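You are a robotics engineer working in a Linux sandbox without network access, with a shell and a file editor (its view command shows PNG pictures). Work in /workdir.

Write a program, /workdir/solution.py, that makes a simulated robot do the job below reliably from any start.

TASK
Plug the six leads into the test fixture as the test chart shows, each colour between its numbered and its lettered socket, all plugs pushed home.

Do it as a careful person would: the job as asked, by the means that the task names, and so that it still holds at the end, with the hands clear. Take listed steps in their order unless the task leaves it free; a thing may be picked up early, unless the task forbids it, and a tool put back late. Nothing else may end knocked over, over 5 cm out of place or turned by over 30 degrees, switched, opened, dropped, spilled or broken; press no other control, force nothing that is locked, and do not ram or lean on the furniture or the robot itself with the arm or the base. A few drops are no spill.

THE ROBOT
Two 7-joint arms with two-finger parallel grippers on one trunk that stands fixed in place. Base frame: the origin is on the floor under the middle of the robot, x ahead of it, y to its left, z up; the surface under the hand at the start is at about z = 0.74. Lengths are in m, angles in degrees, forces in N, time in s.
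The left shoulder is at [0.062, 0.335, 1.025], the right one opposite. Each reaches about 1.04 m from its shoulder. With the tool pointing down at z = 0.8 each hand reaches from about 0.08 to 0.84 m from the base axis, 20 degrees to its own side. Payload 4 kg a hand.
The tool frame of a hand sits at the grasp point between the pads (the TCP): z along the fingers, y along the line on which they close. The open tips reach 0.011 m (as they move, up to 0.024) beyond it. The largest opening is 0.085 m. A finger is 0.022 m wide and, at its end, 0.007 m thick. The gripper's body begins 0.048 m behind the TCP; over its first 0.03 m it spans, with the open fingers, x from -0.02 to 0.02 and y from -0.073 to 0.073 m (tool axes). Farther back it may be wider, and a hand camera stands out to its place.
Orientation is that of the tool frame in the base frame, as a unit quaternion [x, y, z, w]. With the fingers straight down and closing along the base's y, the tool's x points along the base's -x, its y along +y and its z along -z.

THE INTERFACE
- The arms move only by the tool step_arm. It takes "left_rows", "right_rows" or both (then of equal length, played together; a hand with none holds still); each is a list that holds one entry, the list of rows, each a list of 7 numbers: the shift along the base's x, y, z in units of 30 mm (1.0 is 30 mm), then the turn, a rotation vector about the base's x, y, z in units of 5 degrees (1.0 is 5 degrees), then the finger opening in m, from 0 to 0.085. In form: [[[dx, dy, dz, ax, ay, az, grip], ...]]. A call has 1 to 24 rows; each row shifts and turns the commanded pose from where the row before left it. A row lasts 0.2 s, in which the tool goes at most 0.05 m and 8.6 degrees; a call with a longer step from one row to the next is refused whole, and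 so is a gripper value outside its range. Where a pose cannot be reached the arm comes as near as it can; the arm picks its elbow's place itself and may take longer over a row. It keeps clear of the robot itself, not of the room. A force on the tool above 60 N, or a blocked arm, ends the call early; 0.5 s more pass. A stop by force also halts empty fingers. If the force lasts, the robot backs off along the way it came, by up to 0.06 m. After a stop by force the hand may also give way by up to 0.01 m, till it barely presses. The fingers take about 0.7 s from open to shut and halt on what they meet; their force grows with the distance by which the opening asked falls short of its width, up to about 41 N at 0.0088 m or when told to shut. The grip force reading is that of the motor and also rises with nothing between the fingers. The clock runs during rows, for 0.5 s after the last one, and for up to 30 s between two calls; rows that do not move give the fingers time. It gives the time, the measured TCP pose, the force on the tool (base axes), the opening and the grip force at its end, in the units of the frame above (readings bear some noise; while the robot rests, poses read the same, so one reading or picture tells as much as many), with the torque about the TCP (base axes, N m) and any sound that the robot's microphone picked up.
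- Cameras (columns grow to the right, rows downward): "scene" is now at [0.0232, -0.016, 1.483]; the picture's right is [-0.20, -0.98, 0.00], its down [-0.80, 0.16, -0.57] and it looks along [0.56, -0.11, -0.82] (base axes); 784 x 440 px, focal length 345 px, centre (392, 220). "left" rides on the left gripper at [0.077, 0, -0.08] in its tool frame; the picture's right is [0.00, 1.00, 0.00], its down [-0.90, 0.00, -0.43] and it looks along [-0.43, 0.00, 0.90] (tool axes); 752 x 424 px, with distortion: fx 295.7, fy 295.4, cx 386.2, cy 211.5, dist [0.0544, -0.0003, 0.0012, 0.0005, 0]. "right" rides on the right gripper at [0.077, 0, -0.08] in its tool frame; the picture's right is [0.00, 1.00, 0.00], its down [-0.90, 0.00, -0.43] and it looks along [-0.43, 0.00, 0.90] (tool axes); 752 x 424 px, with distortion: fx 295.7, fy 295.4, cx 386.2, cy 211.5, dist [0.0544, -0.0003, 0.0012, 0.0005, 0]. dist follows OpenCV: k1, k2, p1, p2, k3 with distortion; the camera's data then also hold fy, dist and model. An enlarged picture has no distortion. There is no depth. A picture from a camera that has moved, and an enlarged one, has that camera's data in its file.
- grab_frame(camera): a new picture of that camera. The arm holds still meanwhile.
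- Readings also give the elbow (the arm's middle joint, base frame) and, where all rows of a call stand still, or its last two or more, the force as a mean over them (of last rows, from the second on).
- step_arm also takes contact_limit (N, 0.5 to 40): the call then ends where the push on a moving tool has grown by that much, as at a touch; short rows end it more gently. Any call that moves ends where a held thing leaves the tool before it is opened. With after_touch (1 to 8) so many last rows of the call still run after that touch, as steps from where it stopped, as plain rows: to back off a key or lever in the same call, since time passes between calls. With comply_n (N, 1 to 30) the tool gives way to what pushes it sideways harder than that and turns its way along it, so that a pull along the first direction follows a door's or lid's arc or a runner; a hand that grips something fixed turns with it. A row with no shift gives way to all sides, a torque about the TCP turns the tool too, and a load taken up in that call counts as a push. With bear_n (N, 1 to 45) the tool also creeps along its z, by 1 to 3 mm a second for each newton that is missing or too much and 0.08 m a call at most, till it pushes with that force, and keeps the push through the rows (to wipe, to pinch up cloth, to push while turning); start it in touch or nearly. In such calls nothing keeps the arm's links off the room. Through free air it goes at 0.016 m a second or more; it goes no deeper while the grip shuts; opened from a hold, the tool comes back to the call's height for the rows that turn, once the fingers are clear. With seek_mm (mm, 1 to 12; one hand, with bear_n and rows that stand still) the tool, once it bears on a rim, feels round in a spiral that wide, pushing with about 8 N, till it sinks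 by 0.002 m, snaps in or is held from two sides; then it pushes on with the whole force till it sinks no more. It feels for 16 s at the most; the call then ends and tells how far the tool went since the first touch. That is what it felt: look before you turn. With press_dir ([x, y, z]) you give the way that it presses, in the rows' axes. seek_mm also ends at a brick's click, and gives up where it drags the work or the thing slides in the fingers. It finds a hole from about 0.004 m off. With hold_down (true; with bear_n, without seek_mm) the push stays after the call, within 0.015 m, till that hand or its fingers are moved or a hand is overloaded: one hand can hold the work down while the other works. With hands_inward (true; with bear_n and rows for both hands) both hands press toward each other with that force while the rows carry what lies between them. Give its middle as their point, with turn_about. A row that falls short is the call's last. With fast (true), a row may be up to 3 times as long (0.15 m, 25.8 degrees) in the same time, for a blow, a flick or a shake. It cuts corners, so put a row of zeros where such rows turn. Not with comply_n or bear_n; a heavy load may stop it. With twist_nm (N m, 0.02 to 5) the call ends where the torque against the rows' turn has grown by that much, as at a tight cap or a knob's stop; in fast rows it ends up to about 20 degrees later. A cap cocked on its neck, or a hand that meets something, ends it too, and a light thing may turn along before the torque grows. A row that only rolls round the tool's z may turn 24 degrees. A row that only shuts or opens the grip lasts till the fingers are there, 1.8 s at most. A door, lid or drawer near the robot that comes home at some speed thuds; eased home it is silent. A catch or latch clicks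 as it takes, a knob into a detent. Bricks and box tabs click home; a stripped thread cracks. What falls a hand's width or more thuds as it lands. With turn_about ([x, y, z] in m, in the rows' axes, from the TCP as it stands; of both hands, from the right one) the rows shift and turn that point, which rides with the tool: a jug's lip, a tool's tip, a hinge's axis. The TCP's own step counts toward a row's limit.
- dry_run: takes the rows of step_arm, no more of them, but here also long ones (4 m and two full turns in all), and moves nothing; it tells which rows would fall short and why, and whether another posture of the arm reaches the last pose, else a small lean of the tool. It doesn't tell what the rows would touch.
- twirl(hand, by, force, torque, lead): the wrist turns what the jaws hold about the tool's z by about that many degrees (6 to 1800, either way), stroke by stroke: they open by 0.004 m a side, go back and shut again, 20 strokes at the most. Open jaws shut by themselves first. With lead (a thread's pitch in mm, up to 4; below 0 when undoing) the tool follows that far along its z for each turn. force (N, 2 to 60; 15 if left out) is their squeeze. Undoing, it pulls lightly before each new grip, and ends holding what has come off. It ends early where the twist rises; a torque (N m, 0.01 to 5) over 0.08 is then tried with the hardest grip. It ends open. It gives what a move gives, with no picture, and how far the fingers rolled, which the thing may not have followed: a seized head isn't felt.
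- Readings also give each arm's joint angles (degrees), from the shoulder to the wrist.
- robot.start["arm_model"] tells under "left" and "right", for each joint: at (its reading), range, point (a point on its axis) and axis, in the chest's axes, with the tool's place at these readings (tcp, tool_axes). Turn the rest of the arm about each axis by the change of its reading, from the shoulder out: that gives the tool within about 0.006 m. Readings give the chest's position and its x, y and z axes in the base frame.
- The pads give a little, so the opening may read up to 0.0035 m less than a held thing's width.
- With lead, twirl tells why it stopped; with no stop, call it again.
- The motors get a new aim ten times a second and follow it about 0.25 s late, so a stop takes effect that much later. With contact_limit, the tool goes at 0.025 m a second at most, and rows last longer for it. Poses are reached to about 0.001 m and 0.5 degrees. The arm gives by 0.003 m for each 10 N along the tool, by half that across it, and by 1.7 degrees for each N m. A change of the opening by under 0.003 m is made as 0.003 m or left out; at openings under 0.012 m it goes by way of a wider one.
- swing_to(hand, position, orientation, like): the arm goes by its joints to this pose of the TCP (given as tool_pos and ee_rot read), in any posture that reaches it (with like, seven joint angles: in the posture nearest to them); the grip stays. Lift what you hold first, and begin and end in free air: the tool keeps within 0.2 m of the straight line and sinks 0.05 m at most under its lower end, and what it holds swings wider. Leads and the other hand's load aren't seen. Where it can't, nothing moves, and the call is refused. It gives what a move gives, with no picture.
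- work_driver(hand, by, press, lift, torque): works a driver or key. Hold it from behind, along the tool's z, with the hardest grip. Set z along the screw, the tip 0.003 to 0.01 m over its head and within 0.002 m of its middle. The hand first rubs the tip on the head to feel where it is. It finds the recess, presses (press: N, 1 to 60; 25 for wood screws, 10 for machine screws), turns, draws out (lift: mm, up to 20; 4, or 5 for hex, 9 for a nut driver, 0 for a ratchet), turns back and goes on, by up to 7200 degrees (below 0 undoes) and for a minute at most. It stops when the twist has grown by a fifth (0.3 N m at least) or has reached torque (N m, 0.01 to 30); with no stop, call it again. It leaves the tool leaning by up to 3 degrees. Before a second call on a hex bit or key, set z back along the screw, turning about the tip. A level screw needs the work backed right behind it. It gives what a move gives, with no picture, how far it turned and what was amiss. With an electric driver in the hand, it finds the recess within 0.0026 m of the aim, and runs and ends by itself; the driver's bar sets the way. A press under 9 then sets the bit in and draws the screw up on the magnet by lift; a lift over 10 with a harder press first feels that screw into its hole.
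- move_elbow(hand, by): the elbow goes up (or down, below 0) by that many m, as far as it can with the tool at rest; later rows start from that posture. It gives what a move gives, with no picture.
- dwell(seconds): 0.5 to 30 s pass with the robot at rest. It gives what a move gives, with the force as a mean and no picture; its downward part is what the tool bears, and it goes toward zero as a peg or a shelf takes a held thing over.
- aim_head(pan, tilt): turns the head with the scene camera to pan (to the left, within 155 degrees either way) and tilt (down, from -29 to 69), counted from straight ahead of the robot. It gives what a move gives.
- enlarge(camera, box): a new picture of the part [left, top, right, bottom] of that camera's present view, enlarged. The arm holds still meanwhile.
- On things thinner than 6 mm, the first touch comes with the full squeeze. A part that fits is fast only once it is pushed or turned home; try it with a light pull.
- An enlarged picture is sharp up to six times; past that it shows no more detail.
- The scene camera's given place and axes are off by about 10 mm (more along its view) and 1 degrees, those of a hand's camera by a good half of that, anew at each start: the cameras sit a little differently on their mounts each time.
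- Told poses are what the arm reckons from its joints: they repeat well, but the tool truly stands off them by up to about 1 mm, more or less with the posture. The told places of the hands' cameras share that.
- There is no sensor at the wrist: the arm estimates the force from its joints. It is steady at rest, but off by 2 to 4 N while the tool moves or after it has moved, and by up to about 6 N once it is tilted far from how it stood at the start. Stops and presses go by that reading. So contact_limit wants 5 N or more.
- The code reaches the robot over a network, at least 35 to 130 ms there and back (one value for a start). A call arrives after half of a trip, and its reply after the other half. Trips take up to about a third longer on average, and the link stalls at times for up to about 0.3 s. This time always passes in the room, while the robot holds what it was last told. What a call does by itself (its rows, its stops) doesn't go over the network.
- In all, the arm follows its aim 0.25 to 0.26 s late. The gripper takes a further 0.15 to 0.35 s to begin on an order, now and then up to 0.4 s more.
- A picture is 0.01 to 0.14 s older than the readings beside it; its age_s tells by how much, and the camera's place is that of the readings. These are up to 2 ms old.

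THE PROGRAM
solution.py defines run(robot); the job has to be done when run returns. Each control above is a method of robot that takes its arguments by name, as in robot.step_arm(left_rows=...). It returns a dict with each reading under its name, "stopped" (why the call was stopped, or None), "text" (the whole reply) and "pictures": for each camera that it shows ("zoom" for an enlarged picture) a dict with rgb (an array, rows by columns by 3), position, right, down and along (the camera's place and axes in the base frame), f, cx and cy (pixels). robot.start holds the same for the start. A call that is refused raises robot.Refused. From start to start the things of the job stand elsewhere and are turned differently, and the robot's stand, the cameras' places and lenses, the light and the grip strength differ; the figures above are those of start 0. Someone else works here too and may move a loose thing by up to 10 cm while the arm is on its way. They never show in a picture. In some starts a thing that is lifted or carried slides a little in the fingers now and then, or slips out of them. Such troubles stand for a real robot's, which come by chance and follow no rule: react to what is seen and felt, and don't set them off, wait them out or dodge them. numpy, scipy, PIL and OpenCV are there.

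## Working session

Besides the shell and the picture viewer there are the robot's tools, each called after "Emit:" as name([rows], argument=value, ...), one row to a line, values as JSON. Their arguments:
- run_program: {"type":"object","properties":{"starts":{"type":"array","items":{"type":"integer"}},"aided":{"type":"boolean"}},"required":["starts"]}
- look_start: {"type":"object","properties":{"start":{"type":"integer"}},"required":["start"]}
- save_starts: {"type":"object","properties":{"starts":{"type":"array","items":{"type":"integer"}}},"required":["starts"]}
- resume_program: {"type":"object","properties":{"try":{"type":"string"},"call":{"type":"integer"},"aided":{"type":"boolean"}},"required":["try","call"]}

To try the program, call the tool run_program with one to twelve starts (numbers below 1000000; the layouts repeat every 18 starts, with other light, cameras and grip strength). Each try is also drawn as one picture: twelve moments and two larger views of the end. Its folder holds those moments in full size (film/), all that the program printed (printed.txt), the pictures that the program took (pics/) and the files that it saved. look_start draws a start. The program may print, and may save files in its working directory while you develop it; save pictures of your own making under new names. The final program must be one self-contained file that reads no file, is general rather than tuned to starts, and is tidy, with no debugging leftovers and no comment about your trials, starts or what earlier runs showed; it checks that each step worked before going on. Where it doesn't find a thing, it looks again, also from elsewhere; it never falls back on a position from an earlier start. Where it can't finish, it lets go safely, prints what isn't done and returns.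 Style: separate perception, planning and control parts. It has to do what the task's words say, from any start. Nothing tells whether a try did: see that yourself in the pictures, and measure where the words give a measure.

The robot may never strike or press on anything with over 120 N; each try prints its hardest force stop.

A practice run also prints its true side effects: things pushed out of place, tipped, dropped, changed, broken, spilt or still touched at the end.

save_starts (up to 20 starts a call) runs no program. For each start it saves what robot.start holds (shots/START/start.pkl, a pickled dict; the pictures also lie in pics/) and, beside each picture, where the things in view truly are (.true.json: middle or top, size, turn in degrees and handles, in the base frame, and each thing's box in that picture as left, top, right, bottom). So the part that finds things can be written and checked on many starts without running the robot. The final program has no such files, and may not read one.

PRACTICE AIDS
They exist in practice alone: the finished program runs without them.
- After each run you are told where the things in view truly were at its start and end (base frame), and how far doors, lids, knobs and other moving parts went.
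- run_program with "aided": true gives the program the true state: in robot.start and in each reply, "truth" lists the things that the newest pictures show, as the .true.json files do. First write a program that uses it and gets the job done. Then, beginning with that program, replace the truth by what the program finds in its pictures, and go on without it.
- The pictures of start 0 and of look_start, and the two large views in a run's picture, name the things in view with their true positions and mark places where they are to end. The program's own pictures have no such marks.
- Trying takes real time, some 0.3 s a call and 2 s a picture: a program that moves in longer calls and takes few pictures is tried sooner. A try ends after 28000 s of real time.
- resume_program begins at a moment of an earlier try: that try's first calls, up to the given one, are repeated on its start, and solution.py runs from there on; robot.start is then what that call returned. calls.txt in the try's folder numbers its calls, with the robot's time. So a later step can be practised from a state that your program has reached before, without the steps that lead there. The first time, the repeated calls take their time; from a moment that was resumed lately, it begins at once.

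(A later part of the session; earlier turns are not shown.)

View /workdir/dev/a.png

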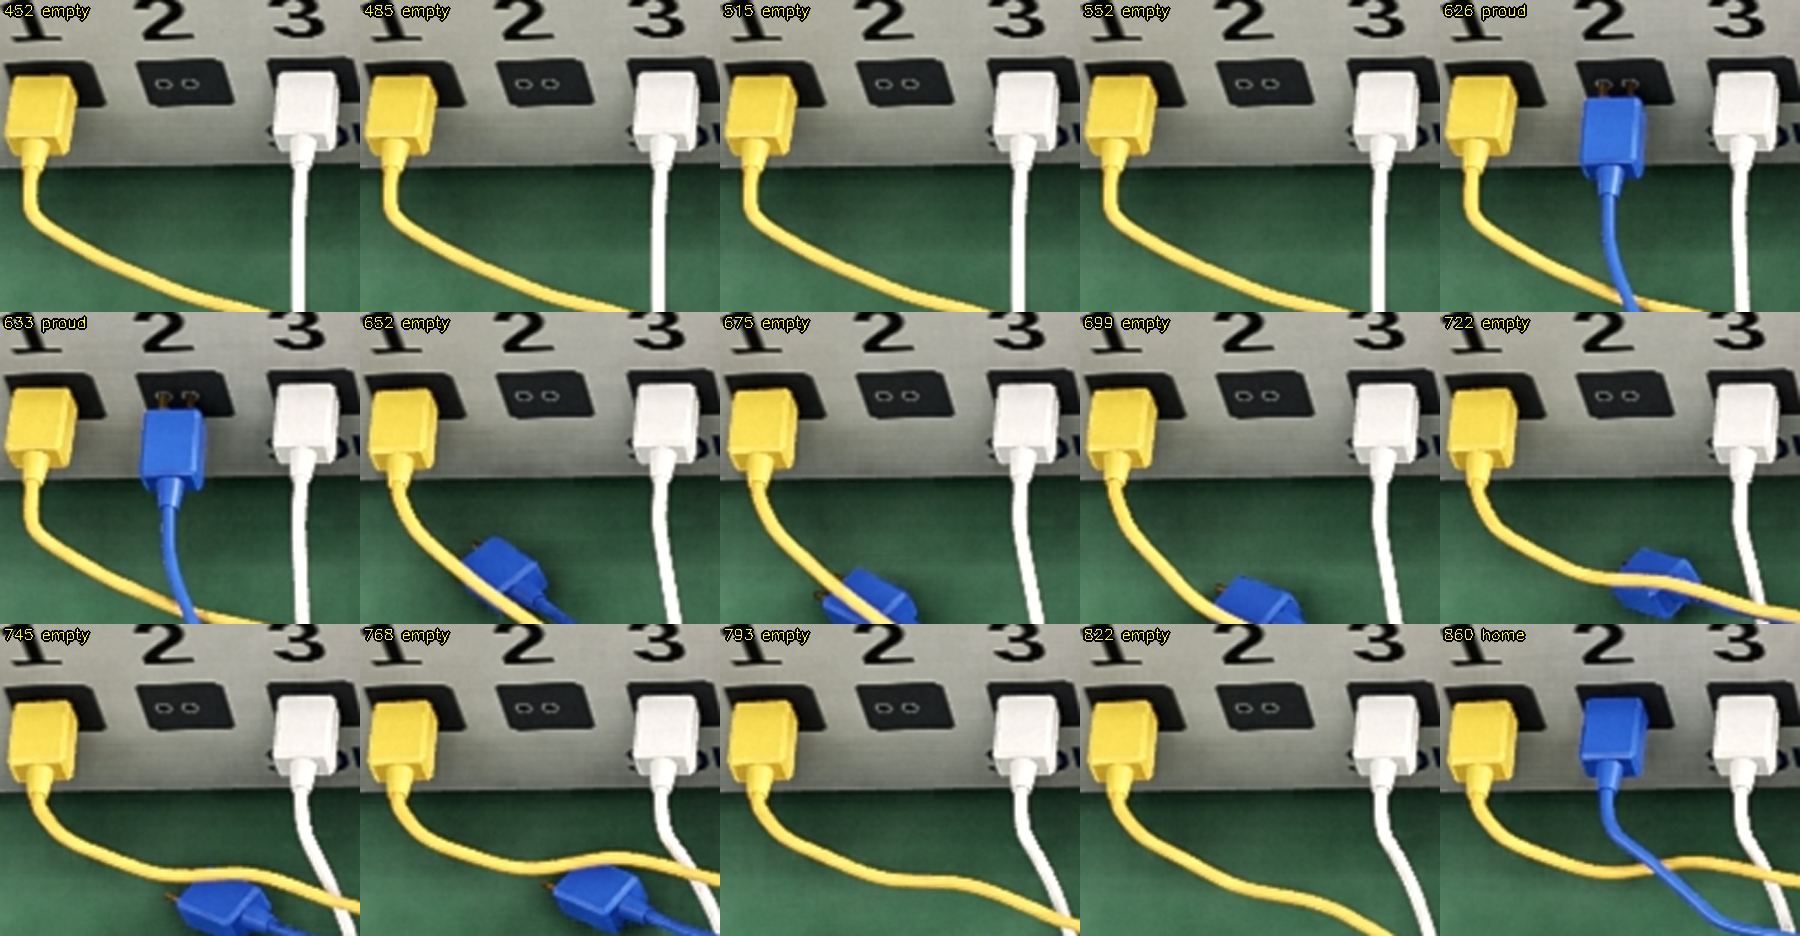

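View /workdir/dev/b.png

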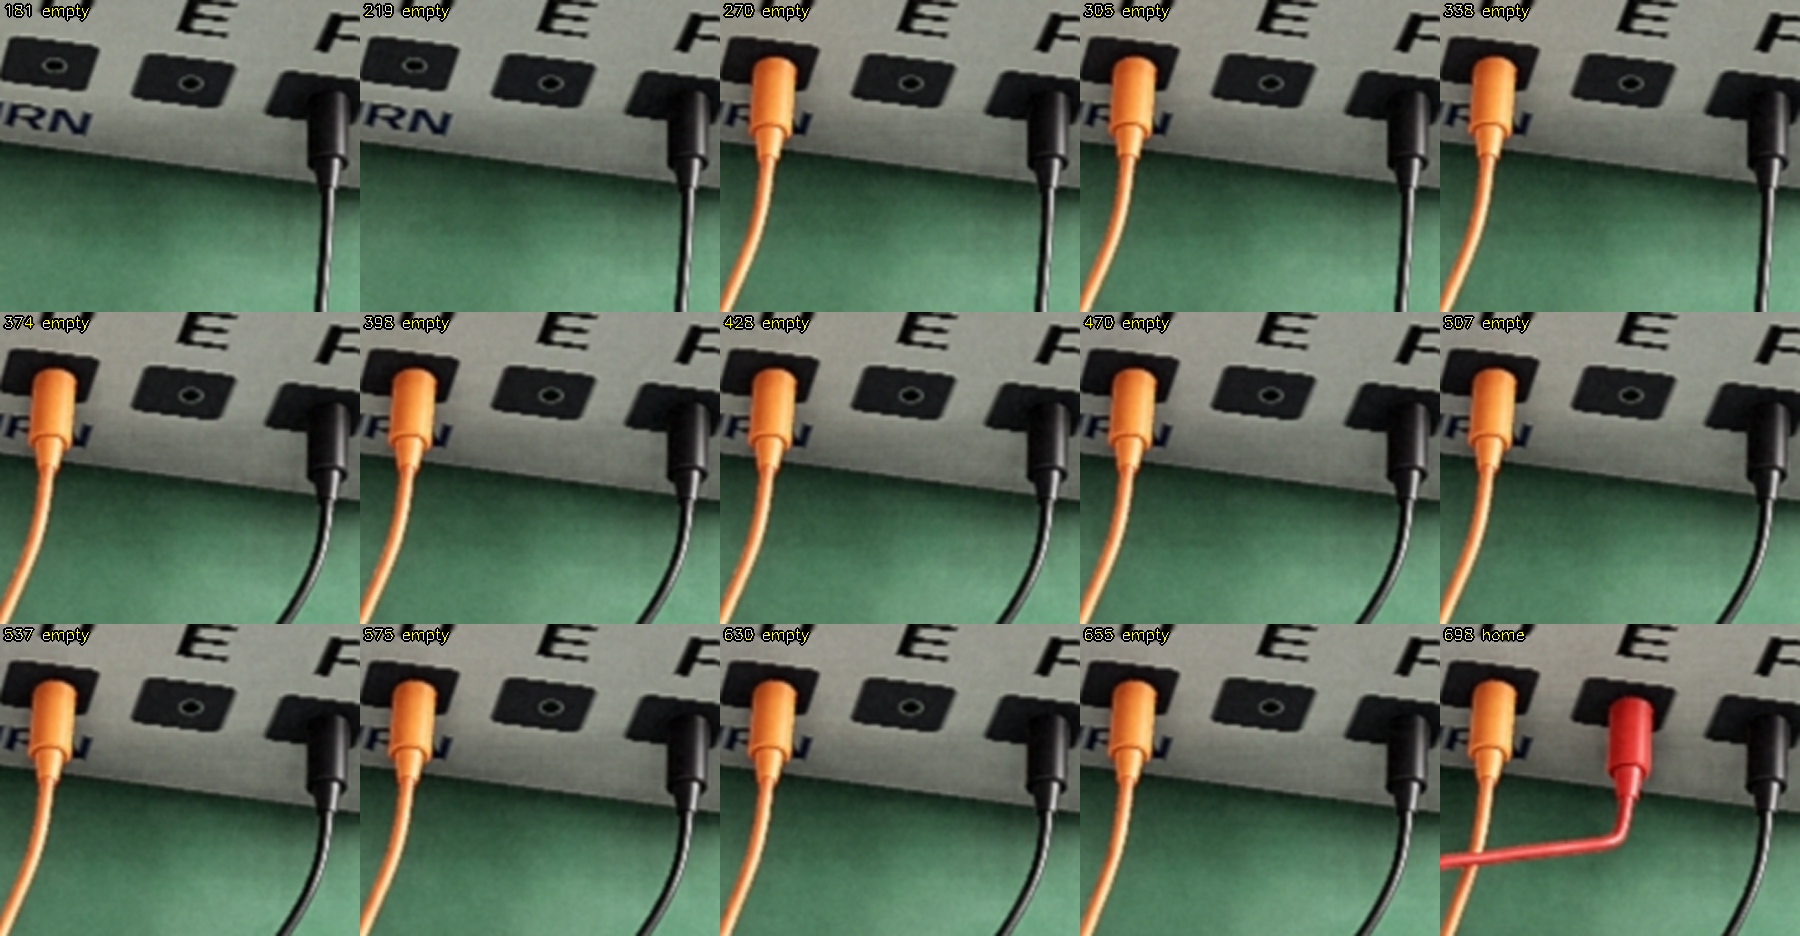

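```bash
cd /workdir; cmp solution.py runs/036_start231/solution.py && cmp solution.py runs/035_start198/solution.py && echo "solution.py is the file that was tried"; grep -c -E "open\(|pickle|truth" solution.py
```

```text
solution.py is the file that was tried
0
```

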